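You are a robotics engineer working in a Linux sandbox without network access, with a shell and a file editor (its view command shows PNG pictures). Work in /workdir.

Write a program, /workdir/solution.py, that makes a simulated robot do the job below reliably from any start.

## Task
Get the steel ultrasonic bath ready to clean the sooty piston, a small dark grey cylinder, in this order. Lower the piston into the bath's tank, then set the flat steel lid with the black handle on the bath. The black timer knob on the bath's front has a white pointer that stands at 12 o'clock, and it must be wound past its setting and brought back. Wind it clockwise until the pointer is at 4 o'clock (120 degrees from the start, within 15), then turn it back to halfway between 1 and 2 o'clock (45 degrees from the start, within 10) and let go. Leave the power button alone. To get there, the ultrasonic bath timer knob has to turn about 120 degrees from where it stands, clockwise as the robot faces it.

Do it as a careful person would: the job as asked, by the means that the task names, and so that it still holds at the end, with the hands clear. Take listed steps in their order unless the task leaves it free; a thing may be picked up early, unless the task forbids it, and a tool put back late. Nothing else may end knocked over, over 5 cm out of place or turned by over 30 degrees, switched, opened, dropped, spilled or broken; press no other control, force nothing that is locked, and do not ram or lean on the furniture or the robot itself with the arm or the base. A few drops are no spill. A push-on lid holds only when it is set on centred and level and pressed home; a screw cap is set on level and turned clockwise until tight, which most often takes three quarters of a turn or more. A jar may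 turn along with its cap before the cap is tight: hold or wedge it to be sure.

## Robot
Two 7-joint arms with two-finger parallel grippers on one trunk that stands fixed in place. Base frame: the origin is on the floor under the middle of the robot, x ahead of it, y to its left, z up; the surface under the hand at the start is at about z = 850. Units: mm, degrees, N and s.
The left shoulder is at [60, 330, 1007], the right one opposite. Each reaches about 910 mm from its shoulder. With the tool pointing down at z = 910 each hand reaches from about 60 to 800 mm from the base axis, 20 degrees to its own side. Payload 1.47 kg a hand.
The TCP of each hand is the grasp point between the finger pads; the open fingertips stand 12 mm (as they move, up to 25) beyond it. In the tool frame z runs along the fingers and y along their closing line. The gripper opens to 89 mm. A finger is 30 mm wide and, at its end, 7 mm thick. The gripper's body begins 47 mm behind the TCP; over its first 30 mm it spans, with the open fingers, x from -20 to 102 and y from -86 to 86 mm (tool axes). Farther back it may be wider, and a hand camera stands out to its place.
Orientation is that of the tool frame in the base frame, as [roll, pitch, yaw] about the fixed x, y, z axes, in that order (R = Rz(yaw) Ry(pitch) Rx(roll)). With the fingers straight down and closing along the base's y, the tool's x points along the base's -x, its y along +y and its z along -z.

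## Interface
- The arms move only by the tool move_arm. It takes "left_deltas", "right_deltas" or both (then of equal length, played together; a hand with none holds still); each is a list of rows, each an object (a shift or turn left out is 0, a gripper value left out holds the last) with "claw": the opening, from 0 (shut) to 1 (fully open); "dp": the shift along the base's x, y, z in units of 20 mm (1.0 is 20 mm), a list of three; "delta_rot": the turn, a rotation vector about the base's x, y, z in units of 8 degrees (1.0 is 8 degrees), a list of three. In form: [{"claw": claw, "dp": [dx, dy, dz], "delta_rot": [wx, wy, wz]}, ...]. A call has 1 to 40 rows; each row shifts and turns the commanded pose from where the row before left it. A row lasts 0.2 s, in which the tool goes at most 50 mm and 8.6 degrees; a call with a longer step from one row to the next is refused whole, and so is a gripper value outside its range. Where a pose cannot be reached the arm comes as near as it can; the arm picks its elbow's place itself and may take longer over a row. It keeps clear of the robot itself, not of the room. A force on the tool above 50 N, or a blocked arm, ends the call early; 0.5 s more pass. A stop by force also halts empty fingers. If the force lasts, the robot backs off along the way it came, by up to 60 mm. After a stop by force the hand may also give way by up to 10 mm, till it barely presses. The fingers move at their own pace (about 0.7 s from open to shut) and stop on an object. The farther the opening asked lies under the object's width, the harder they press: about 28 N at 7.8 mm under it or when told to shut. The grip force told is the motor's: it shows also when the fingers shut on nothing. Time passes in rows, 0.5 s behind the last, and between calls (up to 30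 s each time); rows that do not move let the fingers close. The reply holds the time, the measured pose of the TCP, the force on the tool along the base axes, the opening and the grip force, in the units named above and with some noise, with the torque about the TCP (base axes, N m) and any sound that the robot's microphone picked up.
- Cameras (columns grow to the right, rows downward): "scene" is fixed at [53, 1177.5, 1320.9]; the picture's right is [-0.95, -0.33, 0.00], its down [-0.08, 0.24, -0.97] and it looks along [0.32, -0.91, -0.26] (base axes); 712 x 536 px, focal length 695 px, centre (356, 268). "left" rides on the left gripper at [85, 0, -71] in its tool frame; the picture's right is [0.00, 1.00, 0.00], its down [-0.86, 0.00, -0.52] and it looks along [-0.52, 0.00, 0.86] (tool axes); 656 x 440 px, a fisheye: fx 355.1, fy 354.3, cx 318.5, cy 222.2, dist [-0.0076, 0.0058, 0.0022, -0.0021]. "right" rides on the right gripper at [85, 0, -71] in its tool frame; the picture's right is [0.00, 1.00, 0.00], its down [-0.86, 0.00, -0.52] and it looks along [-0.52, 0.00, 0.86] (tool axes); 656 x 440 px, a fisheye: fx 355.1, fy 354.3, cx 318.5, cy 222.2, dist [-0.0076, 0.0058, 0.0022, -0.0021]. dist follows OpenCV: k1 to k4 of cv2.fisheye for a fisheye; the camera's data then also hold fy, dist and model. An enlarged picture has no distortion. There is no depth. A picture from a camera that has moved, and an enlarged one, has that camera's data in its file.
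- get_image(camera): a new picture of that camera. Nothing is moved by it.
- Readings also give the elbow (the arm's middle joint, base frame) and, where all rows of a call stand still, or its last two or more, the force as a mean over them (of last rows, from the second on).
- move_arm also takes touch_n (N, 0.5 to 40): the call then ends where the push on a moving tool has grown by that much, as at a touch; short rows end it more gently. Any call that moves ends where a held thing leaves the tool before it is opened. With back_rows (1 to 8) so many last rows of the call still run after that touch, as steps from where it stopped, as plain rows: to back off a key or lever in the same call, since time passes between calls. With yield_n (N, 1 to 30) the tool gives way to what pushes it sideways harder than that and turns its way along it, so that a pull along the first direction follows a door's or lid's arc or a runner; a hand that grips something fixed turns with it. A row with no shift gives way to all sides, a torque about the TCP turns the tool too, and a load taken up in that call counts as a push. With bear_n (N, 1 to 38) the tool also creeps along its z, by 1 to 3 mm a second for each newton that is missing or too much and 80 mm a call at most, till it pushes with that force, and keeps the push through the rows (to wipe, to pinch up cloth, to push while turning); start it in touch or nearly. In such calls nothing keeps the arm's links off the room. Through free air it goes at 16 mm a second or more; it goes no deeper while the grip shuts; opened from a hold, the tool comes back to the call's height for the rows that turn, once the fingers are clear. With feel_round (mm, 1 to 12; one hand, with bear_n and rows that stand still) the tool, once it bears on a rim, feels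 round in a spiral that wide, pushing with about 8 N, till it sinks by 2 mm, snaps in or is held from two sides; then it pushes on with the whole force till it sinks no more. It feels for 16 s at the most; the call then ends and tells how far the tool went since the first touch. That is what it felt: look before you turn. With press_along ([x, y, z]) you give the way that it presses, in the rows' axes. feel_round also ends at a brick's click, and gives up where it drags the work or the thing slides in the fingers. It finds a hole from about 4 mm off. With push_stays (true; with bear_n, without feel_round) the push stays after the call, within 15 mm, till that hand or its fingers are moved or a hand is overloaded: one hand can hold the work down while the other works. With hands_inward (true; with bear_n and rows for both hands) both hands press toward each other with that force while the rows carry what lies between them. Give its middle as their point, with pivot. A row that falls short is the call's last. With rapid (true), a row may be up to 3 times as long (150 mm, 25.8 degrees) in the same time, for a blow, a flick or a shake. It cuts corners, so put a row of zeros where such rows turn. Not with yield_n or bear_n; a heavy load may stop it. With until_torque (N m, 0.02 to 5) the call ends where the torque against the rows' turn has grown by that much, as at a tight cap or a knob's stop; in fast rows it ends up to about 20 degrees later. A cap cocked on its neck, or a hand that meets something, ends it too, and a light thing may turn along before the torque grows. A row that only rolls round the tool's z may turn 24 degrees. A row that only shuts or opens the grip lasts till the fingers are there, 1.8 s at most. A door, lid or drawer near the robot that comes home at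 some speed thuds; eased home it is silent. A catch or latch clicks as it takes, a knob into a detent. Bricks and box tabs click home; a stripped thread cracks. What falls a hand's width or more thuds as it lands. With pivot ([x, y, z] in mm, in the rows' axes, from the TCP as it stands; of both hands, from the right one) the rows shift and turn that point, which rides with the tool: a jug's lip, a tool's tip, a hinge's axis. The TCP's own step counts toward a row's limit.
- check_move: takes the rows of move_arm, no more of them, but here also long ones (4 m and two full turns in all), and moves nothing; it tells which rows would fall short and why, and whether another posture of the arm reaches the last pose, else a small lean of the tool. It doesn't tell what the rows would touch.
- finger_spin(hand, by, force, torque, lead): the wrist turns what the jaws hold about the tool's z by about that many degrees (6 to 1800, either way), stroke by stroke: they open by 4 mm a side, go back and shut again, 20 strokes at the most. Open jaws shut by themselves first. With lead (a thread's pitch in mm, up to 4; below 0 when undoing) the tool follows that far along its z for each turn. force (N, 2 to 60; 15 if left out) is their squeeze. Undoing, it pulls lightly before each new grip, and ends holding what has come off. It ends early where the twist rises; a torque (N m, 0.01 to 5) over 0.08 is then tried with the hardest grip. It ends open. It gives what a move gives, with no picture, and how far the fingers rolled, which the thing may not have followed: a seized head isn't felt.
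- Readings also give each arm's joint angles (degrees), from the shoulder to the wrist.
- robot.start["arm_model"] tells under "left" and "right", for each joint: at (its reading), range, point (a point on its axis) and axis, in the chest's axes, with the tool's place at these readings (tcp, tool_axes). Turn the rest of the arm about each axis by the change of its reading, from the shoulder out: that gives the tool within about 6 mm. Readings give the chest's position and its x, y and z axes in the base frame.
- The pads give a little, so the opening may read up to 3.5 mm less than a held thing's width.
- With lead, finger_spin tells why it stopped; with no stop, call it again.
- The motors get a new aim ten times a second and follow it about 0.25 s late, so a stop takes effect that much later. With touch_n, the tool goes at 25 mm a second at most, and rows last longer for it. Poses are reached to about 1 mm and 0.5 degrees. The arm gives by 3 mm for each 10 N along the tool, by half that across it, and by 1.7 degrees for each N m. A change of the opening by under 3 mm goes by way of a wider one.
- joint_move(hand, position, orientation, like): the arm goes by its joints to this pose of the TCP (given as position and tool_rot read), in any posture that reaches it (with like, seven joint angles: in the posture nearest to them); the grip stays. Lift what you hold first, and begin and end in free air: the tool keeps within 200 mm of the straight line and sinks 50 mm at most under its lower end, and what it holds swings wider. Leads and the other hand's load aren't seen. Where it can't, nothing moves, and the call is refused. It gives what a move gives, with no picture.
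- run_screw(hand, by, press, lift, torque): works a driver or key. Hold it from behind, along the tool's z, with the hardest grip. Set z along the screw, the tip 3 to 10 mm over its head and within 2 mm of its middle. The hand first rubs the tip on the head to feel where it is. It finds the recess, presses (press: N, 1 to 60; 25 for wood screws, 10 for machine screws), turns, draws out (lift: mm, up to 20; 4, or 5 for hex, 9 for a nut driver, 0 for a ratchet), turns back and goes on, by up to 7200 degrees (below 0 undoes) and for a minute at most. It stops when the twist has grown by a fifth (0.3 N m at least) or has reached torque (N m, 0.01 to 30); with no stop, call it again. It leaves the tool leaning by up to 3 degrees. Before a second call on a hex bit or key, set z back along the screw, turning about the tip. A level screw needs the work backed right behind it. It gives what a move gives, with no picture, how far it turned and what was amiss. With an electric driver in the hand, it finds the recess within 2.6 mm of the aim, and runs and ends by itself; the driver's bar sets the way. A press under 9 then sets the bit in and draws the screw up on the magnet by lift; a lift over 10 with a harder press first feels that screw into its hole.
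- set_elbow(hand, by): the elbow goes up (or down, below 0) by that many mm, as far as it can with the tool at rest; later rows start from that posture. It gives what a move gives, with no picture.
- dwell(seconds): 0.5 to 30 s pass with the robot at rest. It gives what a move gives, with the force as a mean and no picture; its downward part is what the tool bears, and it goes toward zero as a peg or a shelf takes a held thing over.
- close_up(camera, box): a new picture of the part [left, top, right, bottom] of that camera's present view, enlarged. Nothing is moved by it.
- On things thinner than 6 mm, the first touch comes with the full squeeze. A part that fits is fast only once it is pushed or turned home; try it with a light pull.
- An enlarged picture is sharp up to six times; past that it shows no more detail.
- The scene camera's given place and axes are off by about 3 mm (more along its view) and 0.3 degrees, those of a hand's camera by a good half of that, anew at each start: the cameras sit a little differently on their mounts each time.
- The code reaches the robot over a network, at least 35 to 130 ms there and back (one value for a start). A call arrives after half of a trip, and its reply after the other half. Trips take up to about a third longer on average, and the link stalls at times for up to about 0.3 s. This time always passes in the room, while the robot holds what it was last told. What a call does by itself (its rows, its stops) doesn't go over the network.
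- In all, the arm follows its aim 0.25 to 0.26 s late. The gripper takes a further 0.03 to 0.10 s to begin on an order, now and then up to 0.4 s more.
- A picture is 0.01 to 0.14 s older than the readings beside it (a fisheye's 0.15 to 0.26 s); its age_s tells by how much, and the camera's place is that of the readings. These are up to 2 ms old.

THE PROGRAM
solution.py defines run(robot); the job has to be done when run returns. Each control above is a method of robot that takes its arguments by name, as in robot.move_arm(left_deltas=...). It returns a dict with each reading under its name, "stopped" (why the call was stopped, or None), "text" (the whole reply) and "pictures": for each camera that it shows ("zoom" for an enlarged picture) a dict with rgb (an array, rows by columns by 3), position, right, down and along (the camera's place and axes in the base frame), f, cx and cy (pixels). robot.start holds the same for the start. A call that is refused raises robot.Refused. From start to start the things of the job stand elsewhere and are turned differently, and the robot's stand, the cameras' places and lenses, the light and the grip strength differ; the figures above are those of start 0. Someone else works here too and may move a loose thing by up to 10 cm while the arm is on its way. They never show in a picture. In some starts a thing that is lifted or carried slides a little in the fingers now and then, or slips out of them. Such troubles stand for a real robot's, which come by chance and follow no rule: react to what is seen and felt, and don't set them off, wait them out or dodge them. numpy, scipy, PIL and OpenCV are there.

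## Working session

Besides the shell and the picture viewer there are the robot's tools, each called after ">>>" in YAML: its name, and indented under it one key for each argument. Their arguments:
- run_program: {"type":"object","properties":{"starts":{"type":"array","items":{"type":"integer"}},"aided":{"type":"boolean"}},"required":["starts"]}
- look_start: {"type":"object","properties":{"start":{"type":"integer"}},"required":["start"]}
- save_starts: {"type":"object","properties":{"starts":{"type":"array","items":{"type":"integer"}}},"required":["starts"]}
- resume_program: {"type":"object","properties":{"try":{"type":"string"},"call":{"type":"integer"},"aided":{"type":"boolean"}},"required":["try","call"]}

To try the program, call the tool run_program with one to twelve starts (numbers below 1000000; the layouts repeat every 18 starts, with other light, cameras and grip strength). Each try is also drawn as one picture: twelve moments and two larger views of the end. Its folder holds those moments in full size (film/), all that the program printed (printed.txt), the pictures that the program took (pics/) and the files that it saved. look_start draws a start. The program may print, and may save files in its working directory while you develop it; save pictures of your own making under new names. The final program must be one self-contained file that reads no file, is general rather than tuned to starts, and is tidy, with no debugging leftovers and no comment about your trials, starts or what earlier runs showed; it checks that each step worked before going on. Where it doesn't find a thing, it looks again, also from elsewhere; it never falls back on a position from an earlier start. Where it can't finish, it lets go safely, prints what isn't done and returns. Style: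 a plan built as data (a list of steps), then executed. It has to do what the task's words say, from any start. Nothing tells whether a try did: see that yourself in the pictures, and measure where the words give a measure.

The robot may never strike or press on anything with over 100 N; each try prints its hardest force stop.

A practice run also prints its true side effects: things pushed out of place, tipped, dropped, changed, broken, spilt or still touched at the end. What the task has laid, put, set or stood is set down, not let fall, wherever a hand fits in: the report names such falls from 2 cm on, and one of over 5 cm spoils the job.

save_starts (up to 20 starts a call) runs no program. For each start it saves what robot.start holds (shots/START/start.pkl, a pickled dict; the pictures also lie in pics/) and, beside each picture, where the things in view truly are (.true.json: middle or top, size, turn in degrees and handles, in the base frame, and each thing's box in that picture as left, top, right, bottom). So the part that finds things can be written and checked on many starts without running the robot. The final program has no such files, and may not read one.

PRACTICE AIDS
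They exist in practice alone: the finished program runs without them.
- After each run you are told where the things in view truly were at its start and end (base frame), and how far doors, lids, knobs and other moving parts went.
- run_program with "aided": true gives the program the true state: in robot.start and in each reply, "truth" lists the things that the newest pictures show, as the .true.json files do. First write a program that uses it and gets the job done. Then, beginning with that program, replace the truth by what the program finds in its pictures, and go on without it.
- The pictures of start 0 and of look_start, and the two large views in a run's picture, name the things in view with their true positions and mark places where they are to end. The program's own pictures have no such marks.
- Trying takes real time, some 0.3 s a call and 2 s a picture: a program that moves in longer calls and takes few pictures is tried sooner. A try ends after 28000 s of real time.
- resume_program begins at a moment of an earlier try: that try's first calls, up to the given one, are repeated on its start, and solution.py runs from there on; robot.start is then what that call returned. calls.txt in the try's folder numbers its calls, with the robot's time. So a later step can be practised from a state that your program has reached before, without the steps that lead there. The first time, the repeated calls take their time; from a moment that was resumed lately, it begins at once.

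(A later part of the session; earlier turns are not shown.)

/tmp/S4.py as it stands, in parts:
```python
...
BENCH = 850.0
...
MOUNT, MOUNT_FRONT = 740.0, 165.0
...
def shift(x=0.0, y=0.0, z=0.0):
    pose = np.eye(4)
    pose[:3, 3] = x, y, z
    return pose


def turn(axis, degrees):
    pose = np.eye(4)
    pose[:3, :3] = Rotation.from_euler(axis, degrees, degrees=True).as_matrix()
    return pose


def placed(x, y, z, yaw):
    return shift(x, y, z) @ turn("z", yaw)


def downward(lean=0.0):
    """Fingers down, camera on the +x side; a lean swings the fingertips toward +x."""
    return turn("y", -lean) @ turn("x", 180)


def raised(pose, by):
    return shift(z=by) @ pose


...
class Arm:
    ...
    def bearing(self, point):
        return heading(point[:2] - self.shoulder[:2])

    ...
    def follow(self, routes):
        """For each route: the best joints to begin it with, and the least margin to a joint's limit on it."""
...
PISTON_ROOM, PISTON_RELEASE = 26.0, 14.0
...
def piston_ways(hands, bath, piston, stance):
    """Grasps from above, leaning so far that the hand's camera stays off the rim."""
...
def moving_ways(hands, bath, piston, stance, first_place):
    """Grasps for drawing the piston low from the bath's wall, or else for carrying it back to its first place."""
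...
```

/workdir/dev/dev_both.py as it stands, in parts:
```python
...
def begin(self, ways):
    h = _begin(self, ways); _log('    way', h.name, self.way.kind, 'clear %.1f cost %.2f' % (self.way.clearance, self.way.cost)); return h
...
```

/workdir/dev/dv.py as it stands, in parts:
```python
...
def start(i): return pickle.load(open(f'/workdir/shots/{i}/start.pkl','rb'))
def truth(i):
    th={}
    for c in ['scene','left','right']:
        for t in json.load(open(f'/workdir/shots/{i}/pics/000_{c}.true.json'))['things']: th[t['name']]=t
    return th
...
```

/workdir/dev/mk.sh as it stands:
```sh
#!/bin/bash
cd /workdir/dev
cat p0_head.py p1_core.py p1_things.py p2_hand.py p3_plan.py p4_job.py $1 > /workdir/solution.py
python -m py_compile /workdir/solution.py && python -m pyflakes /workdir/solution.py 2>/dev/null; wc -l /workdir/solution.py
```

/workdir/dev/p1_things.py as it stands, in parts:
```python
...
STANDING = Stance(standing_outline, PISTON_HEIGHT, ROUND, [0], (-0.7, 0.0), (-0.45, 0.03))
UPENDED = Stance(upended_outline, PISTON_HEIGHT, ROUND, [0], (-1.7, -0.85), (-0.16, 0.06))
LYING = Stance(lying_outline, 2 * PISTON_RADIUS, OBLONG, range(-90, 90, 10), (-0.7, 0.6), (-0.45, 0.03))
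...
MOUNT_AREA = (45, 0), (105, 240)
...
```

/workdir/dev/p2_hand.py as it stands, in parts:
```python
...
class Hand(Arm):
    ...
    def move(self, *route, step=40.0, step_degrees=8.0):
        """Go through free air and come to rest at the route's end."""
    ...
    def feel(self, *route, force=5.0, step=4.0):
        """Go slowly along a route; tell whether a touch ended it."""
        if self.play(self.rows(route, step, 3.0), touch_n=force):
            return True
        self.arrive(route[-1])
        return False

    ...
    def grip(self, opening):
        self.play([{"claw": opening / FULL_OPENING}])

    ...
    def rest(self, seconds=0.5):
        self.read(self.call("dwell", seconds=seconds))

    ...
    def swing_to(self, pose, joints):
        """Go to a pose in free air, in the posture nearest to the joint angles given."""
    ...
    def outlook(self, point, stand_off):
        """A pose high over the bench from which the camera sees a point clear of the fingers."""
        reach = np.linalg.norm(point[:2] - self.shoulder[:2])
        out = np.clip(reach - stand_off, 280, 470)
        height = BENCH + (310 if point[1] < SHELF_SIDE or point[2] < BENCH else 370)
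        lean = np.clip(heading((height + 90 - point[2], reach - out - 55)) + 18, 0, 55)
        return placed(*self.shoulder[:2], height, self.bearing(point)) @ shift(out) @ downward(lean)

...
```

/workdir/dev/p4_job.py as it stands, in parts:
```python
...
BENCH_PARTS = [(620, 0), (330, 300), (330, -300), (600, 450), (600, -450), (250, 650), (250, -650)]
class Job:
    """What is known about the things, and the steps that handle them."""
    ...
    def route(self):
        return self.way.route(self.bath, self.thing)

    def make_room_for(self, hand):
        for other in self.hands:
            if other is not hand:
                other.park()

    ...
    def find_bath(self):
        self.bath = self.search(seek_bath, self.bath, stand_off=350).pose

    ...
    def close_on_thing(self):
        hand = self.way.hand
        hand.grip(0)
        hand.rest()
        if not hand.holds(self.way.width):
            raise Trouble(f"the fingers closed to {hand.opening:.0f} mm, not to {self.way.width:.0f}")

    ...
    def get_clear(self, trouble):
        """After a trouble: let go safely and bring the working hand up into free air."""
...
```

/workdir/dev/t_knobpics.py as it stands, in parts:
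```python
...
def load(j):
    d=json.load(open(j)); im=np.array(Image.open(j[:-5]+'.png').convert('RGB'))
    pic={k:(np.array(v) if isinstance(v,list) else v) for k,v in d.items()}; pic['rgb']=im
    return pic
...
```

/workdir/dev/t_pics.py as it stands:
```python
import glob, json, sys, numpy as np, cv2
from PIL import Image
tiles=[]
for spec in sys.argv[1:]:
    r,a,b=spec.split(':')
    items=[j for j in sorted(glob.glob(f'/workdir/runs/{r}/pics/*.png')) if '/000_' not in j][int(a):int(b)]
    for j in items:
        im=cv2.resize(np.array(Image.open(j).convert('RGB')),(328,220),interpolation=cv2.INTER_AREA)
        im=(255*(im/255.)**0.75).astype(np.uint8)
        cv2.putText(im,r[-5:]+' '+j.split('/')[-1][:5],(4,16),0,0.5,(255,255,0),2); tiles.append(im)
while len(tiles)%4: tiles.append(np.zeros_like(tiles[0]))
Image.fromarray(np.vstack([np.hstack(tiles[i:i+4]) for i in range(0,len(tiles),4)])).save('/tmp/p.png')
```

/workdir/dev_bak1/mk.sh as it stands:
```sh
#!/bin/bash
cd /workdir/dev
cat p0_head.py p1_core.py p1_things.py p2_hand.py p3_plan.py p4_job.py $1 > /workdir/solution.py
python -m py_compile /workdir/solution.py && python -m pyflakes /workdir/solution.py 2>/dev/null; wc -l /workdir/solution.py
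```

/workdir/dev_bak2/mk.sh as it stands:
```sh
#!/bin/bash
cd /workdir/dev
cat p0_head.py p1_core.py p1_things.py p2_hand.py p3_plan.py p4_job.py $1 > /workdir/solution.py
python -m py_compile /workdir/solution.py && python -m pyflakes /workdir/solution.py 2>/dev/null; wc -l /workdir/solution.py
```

View /tmp/p.png

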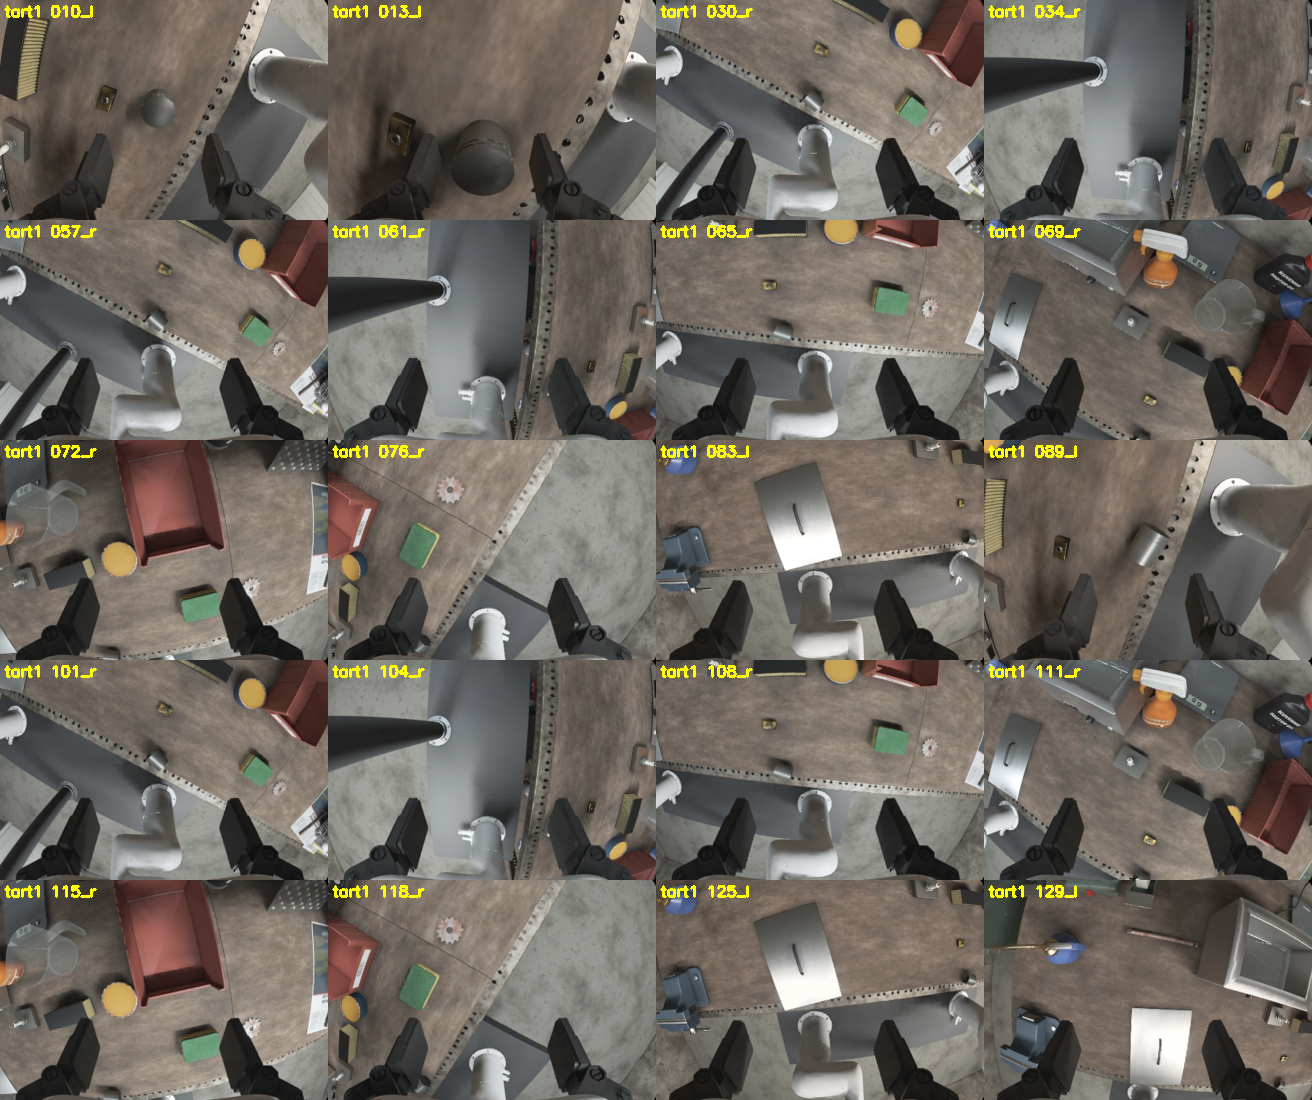

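```bash
cd /workdir && for r in 042_start0 042_start15; do echo == $r; grep -v '^   *[0-9.]* [lr] \(move_\|dwell\|joint\)' runs/$r/log.txt | grep -v 'ok cpu\|^#' | cut -c1-130 | head -48; done; python dev/t_pics.py 042_start0:2:10 042_start15:2:14
```

```text
== 042_start0
    fit pads [ 320.2  227.6 1268.7] yaw -180.0 tilt 180.0 m 0.95 s 1.00
    fit pads [ 316.5  -53.2 1227.5] yaw 180.0 tilt 180.0 m 1.00 s 1.00
  view 0
  view 1
    seek (array([229.2,   8.7, 873.5]), 'standing', np.float64(1.29))
    check every row is in reach
    way left ('piston', 40.0, 0) clear 13.6 cost 0.13
  view 2
    fit standing [229.5   6.2 873.5] yaw 0.0 tilt 0.0 m 0.82 s 1.00
  view 3
    fit standing [230.5   5.8 873.5] yaw 0.0 tilt 0.0 m 0.87 s 1.00
!! it slipped out of the left hand
  view 4
    seek None
  view 5
    seek (array([542. , 187.4, 873.5]), 'upended', np.float64(1.1))
    seek (array([-50.7,  22.5, 760. ]), 'lying', np.float64(1.38))
    check right hand would fall short: row 2, 3, 4 (row 2: the arm would meet the other arm; short by 99.0 mm and 0.0 degrees; ano
!! neither hand has a way to it
  view 6
    seek None
  view 7
    seek (array([541.8, 186.4, 873.5]), 'upended', np.float64(1.14))
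    seek (array([-51. ,  22.8, 760. ]), 'lying', np.float64(1.23))
    check right hand would fall short: row 2, 3, 4 (row 2: the arm would meet the other arm; short by 99.0 mm and 0.0 degrees; ano
!! neither hand has a way to it
  view 8
    seek None
  view 9
    seek None
    seek (array([ 137.6, -218.6,  760. ]), 'lying', np.float64(1.09))
  view 10
    seek (array([165.2, 812. , 870. ]), 'lying', np.float64(0.95))
  view 11
    seek (array([500.2, -23.8, 870. ]), 'lying', np.float64(1.02))
  view 12
    seek None
  view 13
    seek None
  view 14
    seek (array([ 588.5, -947.2,  870. ]), 'lying', np.float64(1.22))
!! neither hand has a way to it
  view 15
    seek None
  view 16
    seek None
    seek (array([140.2,  57.3, 760. ]), 'lying', np.float64(1.09))
  view 17
== 042_start15
    fit pads [ 345.7  179.9 1229.7] yaw -180.0 tilt 180.0 m 0.97 s 1.00
    fit pads [ 369.9 -126.9 1229.3] yaw 180.0 tilt 180.0 m 1.00 s 1.00
  view 0
  view 1
    seek (array([ 420.9, -230.7,  873.5]), 'standing', np.float64(1.44))
    check every row is in reach
    way right ('piston', 40.0, 0) clear 13.6 cost 0.13
  view 2
    fit standing [ 421.4 -233.2  873.5] yaw 0.0 tilt 0.0 m 0.93 s 1.00
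  view 3
    fit standing [ 421.9 -232.8  873.5] yaw 0.0 tilt 0.0 m 0.85 s 1.00
  view 4
    held [-5.8 -0.2 22.1] yaw -21.0 tilt 0
!! dev
  view 5
    seek (array([328.7, 115. , 870. ]), 'lying', np.float64(1.09))
  view 6
    seek None
    seek (array([139.2, 109.6, 760. ]), 'lying', np.float64(1.34))
    check every row is in reach
    way right ('piston', 47.0, 0) clear 5.3 cost 0.22
  view 7
    fit lying [138.  103.8 760. ] yaw -0.3 tilt 0.0 m 0.63 s 1.00
  view 8
    fit lying [131.4 104.1 760. ] yaw 0.3 tilt 0.0 m 0.29 s 1.00
!! the piston is not between the fingers
  view 9
    seek (array([542.7, 104.9, 873.5]), 'upended', np.float64(0.96))
  view 10
    seek None
    seek (array([139.5, 108.9, 760. ]), 'lying', np.float64(1.24))
    check every row is in reach
    way right ('piston', 47.0, 0) clear 5.5 cost 0.22
  view 11
    fit lying [138.3 104.4 760. ] yaw 0.7 tilt 0.0 m 0.60 s 1.00
  view 12
    fit lying [127.6 100.1 760. ] yaw 0.0 tilt 0.0 m 0.30 s 1.00
!! the piston is not between the fingers
  view 13
    seek None
  view 14
    seek None
    seek (array([138.6, 159. , 760. ]), 'lying', np.float64(1.22))
    check right hand would fall short: row 2, 3, 4 (row 2: the arm would meet the other arm; short by 133.0 mm and 0.0 degrees; an
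    check right hand would fall short: row 2, 3, 4 (row 2: the arm would meet the other arm; short by 135.0 mm and 0.0 degrees; an
    check right hand would fall short: row 2, 3, 4 (row 2: the arm would meet the other arm; short by 138.0 mm and 0.0 degrees; an
    check right hand would fall short: row 2, 3, 4 (row 2: the arm would meet the other arm; short by 141.0 mm and 0.0 degrees; an
    check right hand would fall short: row 2, 3, 4 (row 2: the arm would meet the other arm; short by 139.0 mm and 0.0 degrees; an
```

View /tmp/p.png

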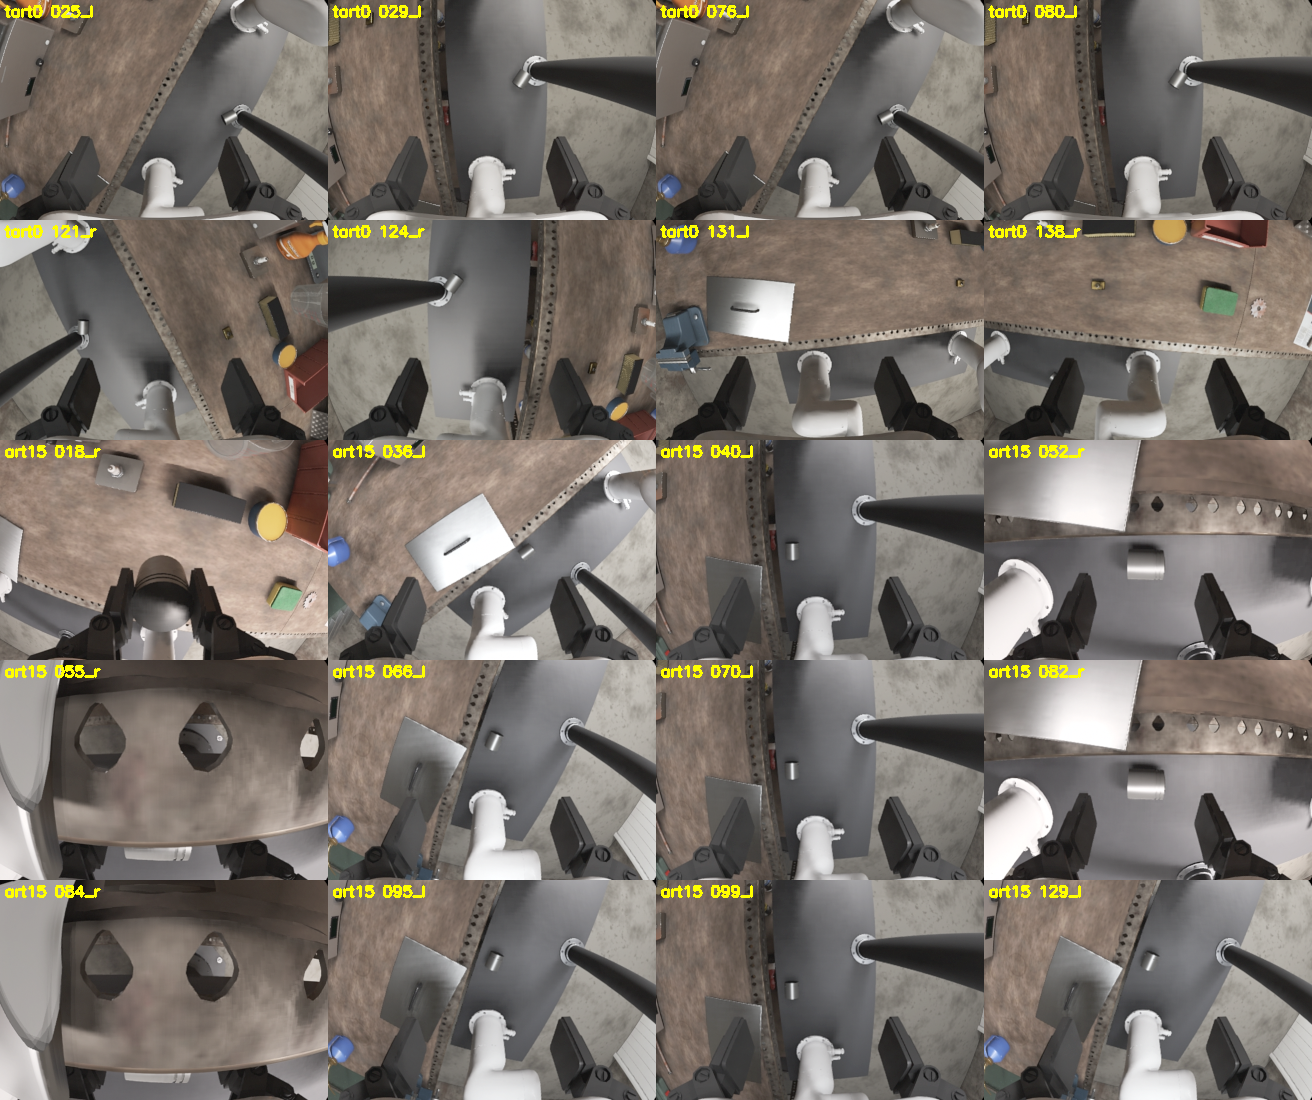

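```bash
cd /workdir && cat > dev/t_inv.py <<'EOF'
import glob, pickle, numpy as np, collections
c=collections.Counter(); ex=None
for f in sorted(glob.glob('/workdir/runs/*/v*.pkl')):
    try: d=pickle.load(open(f,'rb'))
    except Exception as e: continue
    t=d.get('truth',{}).get('sooty piston') if isinstance(d,dict) else None
    if t:
        z=t['centre'][2]
        c[(f.split('/')[-2], round(t['tilt'],-1), round(z,-1))]+=1; ex=t
for k,v in sorted(c.items()):
    if not (k[1]==0 and k[2]==870) and k[2]<880: print(k,v)
print(ex); print(sum(v for k,v in c.items() if k[1]==0 and k[2]==870))
EOF
python dev/t_inv.py; nproc; du -sh runs; df -h /workdir | tail -1; cat dev/t_mount.py | head -40
```

```text
('008_start10', 90, 870.0) 8
('009_start0', 90, 870.0) 6
('010_start1', 180, 870.0) 47
('011_start1', 90, 200.0) 18
('011_start1', 90, 870.0) 8
('011_start1', 130, 840.0) 1
('011_start1', 140, 850.0) 16
('011_start1', 150, 850.0) 5
('011_start17', 90, 870.0) 13
('011_start2', 90, 870.0) 3
('012_start17', 90, 870.0) 3
('015_start2', 90, 870.0) 3
('026_start0', 0, 760.0) 4
('026_start1', 90, 760.0) 17
('026_start11', 0, 760.0) 4
('026_start13', 0, 760.0) 4
('026_start2', 90, 870.0) 6
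('026_start8', 90, 760.0) 64
('030_start90013', 90, 870.0) 3
('030_start90013', 180, 870.0) 4
('033_start14', 90, 870.0) 3
('033_start9', 90, 870.0) 53
('034_start6', 90, 870.0) 3
('034_start6', 180, 870.0) 9
('035_start0', 90, 760.0) 108
('035_start1', 90, 870.0) 13
('035_start13', 90, 760.0) 7
('035_start13', 90, 870.0) 3
('035_start8', 0, 760.0) 4
('036_start0', 90, 760.0) 119
('036_start11', 90, 760.0) 119
('036_start15', 0, 760.0) 4
('036_start2', 90, 760.0) 4
('036_start2', 90, 870.0) 7
('040_start0', 0, 760.0) 4
('040_start11', 0, 760.0) 4
('042_start0', 90, 760.0) 62
('042_start1', 90, 870.0) 67
('042_start15', 90, 760.0) 63
('042_start8', 90, 760.0) 4
{'name': 'sooty piston', 'centre': [678.0, -139.0, 930.0], 'size': [40.0, 40.0, 47.0], 'yaw': -180.0, 'tilt': 90, 'foot_top_z': [906.0, 953.0]}
267
2
3.8G	runs
/dev/vda        252G  5.4G   76G   7% /
import pickle, numpy as np, sys, glob
from multiprocessing import Pool
src=''.join(open(f'/workdir/dev/{p}.py').read() for p in 'p0_head p1_core p1_things p2_hand p3_plan p4_job'.split())
open('/tmp/S4.py','w').write(src); sys.path.insert(0,'/tmp'); import S4 as S, cv2
cv2.setNumThreads(1)
np.set_printoptions(precision=0,suppress=True,linewidth=200)
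def one(f):
    d=pickle.load(open(f,'rb'))
    hidden=[S.carry(d['pose'],p) for p in (*S.finger_hulls(d['opening']),*d['held'])]
    v=S.View(d['pic'],d['pose'][:3,:3]@d['err'],hidden); t=d['truth'].get('sooty piston'); out=[]
    for st in (S.STANDING,S.UPENDED,S.LYING):
        c=[]
        for pose in S.candidates(st.plan_view,S.MOUNT+st.height/2,[v],*S.MOUNT_AREA,st.yaws,30,3.0):
            fo=S.piston_near([v],pose,st,8)
            ring=S.clearest([v],fo.pose,lambda eye:S.arc(50,-st.height/2,24),6)
            true=bool(t and np.hypot(*(np.array(t['centre'])-fo.pose[:3,3])[:2])<12 and t['centre'][2]<800)
            c.append((true,round(fo.match*fo.seen,2),round(float(ring),2),fo.pose[:2,3]))
        tr=[x for x in c if x[0]]; fa=[x for x in c if not x[0]]
        out.append((st.outline.__name__[:4],max(tr,key=lambda x:x[1])[1:3] if tr else None,max(fa,key=lambda x:x[1]-x[2])[1:] if fa else None))
    return f[5:],t and (t['centre'],t['tilt']),int(v.position[2]),out
if __name__=='__main__':
    fs=[];seen=set()
    for f in sorted(glob.glob('runs/0[23][3-6]_start*/v*.pkl')):
        d=pickle.load(open(f,'rb'))
        if 'piston' not in d['step'] or d['pic']['position'][0]>165 or abs(d['pic']['position'][1])>300 or d['pose'][2,3]<860 or len(d['held']): continue
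        key=(f.split('/')[1],tuple((d['pose'][:3,3]//30).astype(int)))
        if key in seen: continue
        seen.add(key); fs.append(f)
    with Pool(4) as p:
        for n,t,z,o in p.map(one,fs):
            print(n,t,z); print('     ',' | '.join(f"{s} T={a and tuple(map(float,a))} F={b and (float(b[0]),b[1],b[2])}" for s,a,b in o))
```

```bash
cd /workdir/dev && cat > dev_data.py <<'EOF'


# ================= DEV: labelled views of a fallen piston (practice only)
import pickle
def run(robot):
    job = Job(robot); job.find_bath(); bath = job.bath
    S = dict(n=0, t={t['name']: t for t in robot.start['truth']}['sooty piston'])
    rng = np.random.default_rng(int(abs(job.hands[0].pose[0, 3] * 977 + job.hands[0].pose[1, 3] * 131)))
    def shot(hand, kind):
        hand.rest()
        r = robot.get_image(camera=hand.name); truth = {t['name']: t for t in r['truth']}
        S['t'] = truth.get('sooty piston', S['t']); S['seen'] = S.get('seen') or 'sooty piston' in truth
        pickle.dump(dict(pic=r['pictures'][hand.name], pose=hand.pose, opening=hand.opening, err=hand.camera_error, held=(), truth=truth, step=kind, hand=hand.name, bath=bath, thing=None), open('v%03d.pkl' % S['n'], 'wb')); S['n'] += 1
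    def look(point, hands=None):
        for hand in hands or sorted(job.hands, key=lambda h: np.linalg.norm(point - h.shoulder) + 120 * h.parked)[:1]:
            pose = hand.outlook(point, 60)
            try:
                job.make_room_for(hand); hand.swing_to(pose, hand.follow([[pose]])[0][0]); shot(hand, 'outlook')
            except Blocked: pass
    def known():
        t = S['t']; st = LYING if 45 < t['tilt'] < 135 else STANDING if t['tilt'] < 45 else UPENDED
        job.thing, job.stance = placed(*t['centre'], t['yaw']), st
    for trial in range(7):
        try:
            known(); job.first_place = shift(bath[0, 3] - 300, bath[1, 3] - 100, BENCH)
            try: hand = job.begin(piston_ways(job.hands, bath, job.thing, job.stance))
            except Trouble: hand = job.begin(moving_ways(job.hands, bath, job.thing, job.stance, job.first_place))
            hand.grip(job.way.width + PISTON_ROOM); hand.move(job.route.hover); shot(hand, 'hover'); known()
            hand.feel(raised(job.route.take, 40), job.route.take, step=5); shot(hand, 'take')
            job.close_on_thing(); hand.move(raised(hand.aim, 1100 - hand.aim[2, 3]))
            edge = bath[0, 3] - 450; u = rng.uniform()
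            x, y = rng.uniform(edge + 40, edge + 290), bath[1, 3] + rng.uniform(-430, 200)
            if u < 0.35: x = edge + rng.uniform(8, 35)
            z = BENCH
            if u > 0.8 and trial > 2: x, y, z = rng.uniform(30, 120), -np.sign(hand.shoulder[1]) * rng.uniform(-60, 120), MOUNT
            p = np.array([x, y, 0]); d = p[:2] - hand.shoulder[:2]; p[:2] = hand.shoulder[:2] + d * np.clip(np.linalg.norm(d), 270, 620) / np.linalg.norm(d)
            b = hand.bearing(p); top = placed(*p[:2], 1140, b) @ downward(13)
            hand.swing_to(top, hand.follow([[top]])[0][0])
            tilt = rng.uniform(35, 52) if job.stance is not LYING else rng.uniform(0, 30)
            hand.feel(placed(*p[:2], z + 130, b) @ turn('z', rng.uniform(-60, 60) * (z == BENCH)) @ downward(13 + tilt), step=5)
            hand.feel(raised(hand.aim, -rng.uniform(40, 75)), step=5)
            hand.grip(89); hand.move(raised(hand.aim, 100), top); hand.rest(3)
            S['seen'] = False
            look(np.array([*p[:2], BENCH])); look(np.array([*MOUNT_AREA[0], MOUNT]))
            look(np.array([330, 300 * rng.choice([-1, 1]), BENCH])); look(np.array([*BENCH_PARTS[rng.choice([0, 3, 4, 5, 6])], BENCH]))
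            print(trial, S['t']['centre'], S['t']['tilt'], end='; ')
            if not S['seen'] or S['t']['centre'][2] < 700: return
        except Trouble as e:
            print('T', str(e)[:40], end='; '); job.carrying = False
            if job.way is None: return
            job.get_clear(e); look(np.array(S['t']['centre']))
EOF
./mk.sh dev_data.py
```

```text
1415 /workdir/solution.py
```

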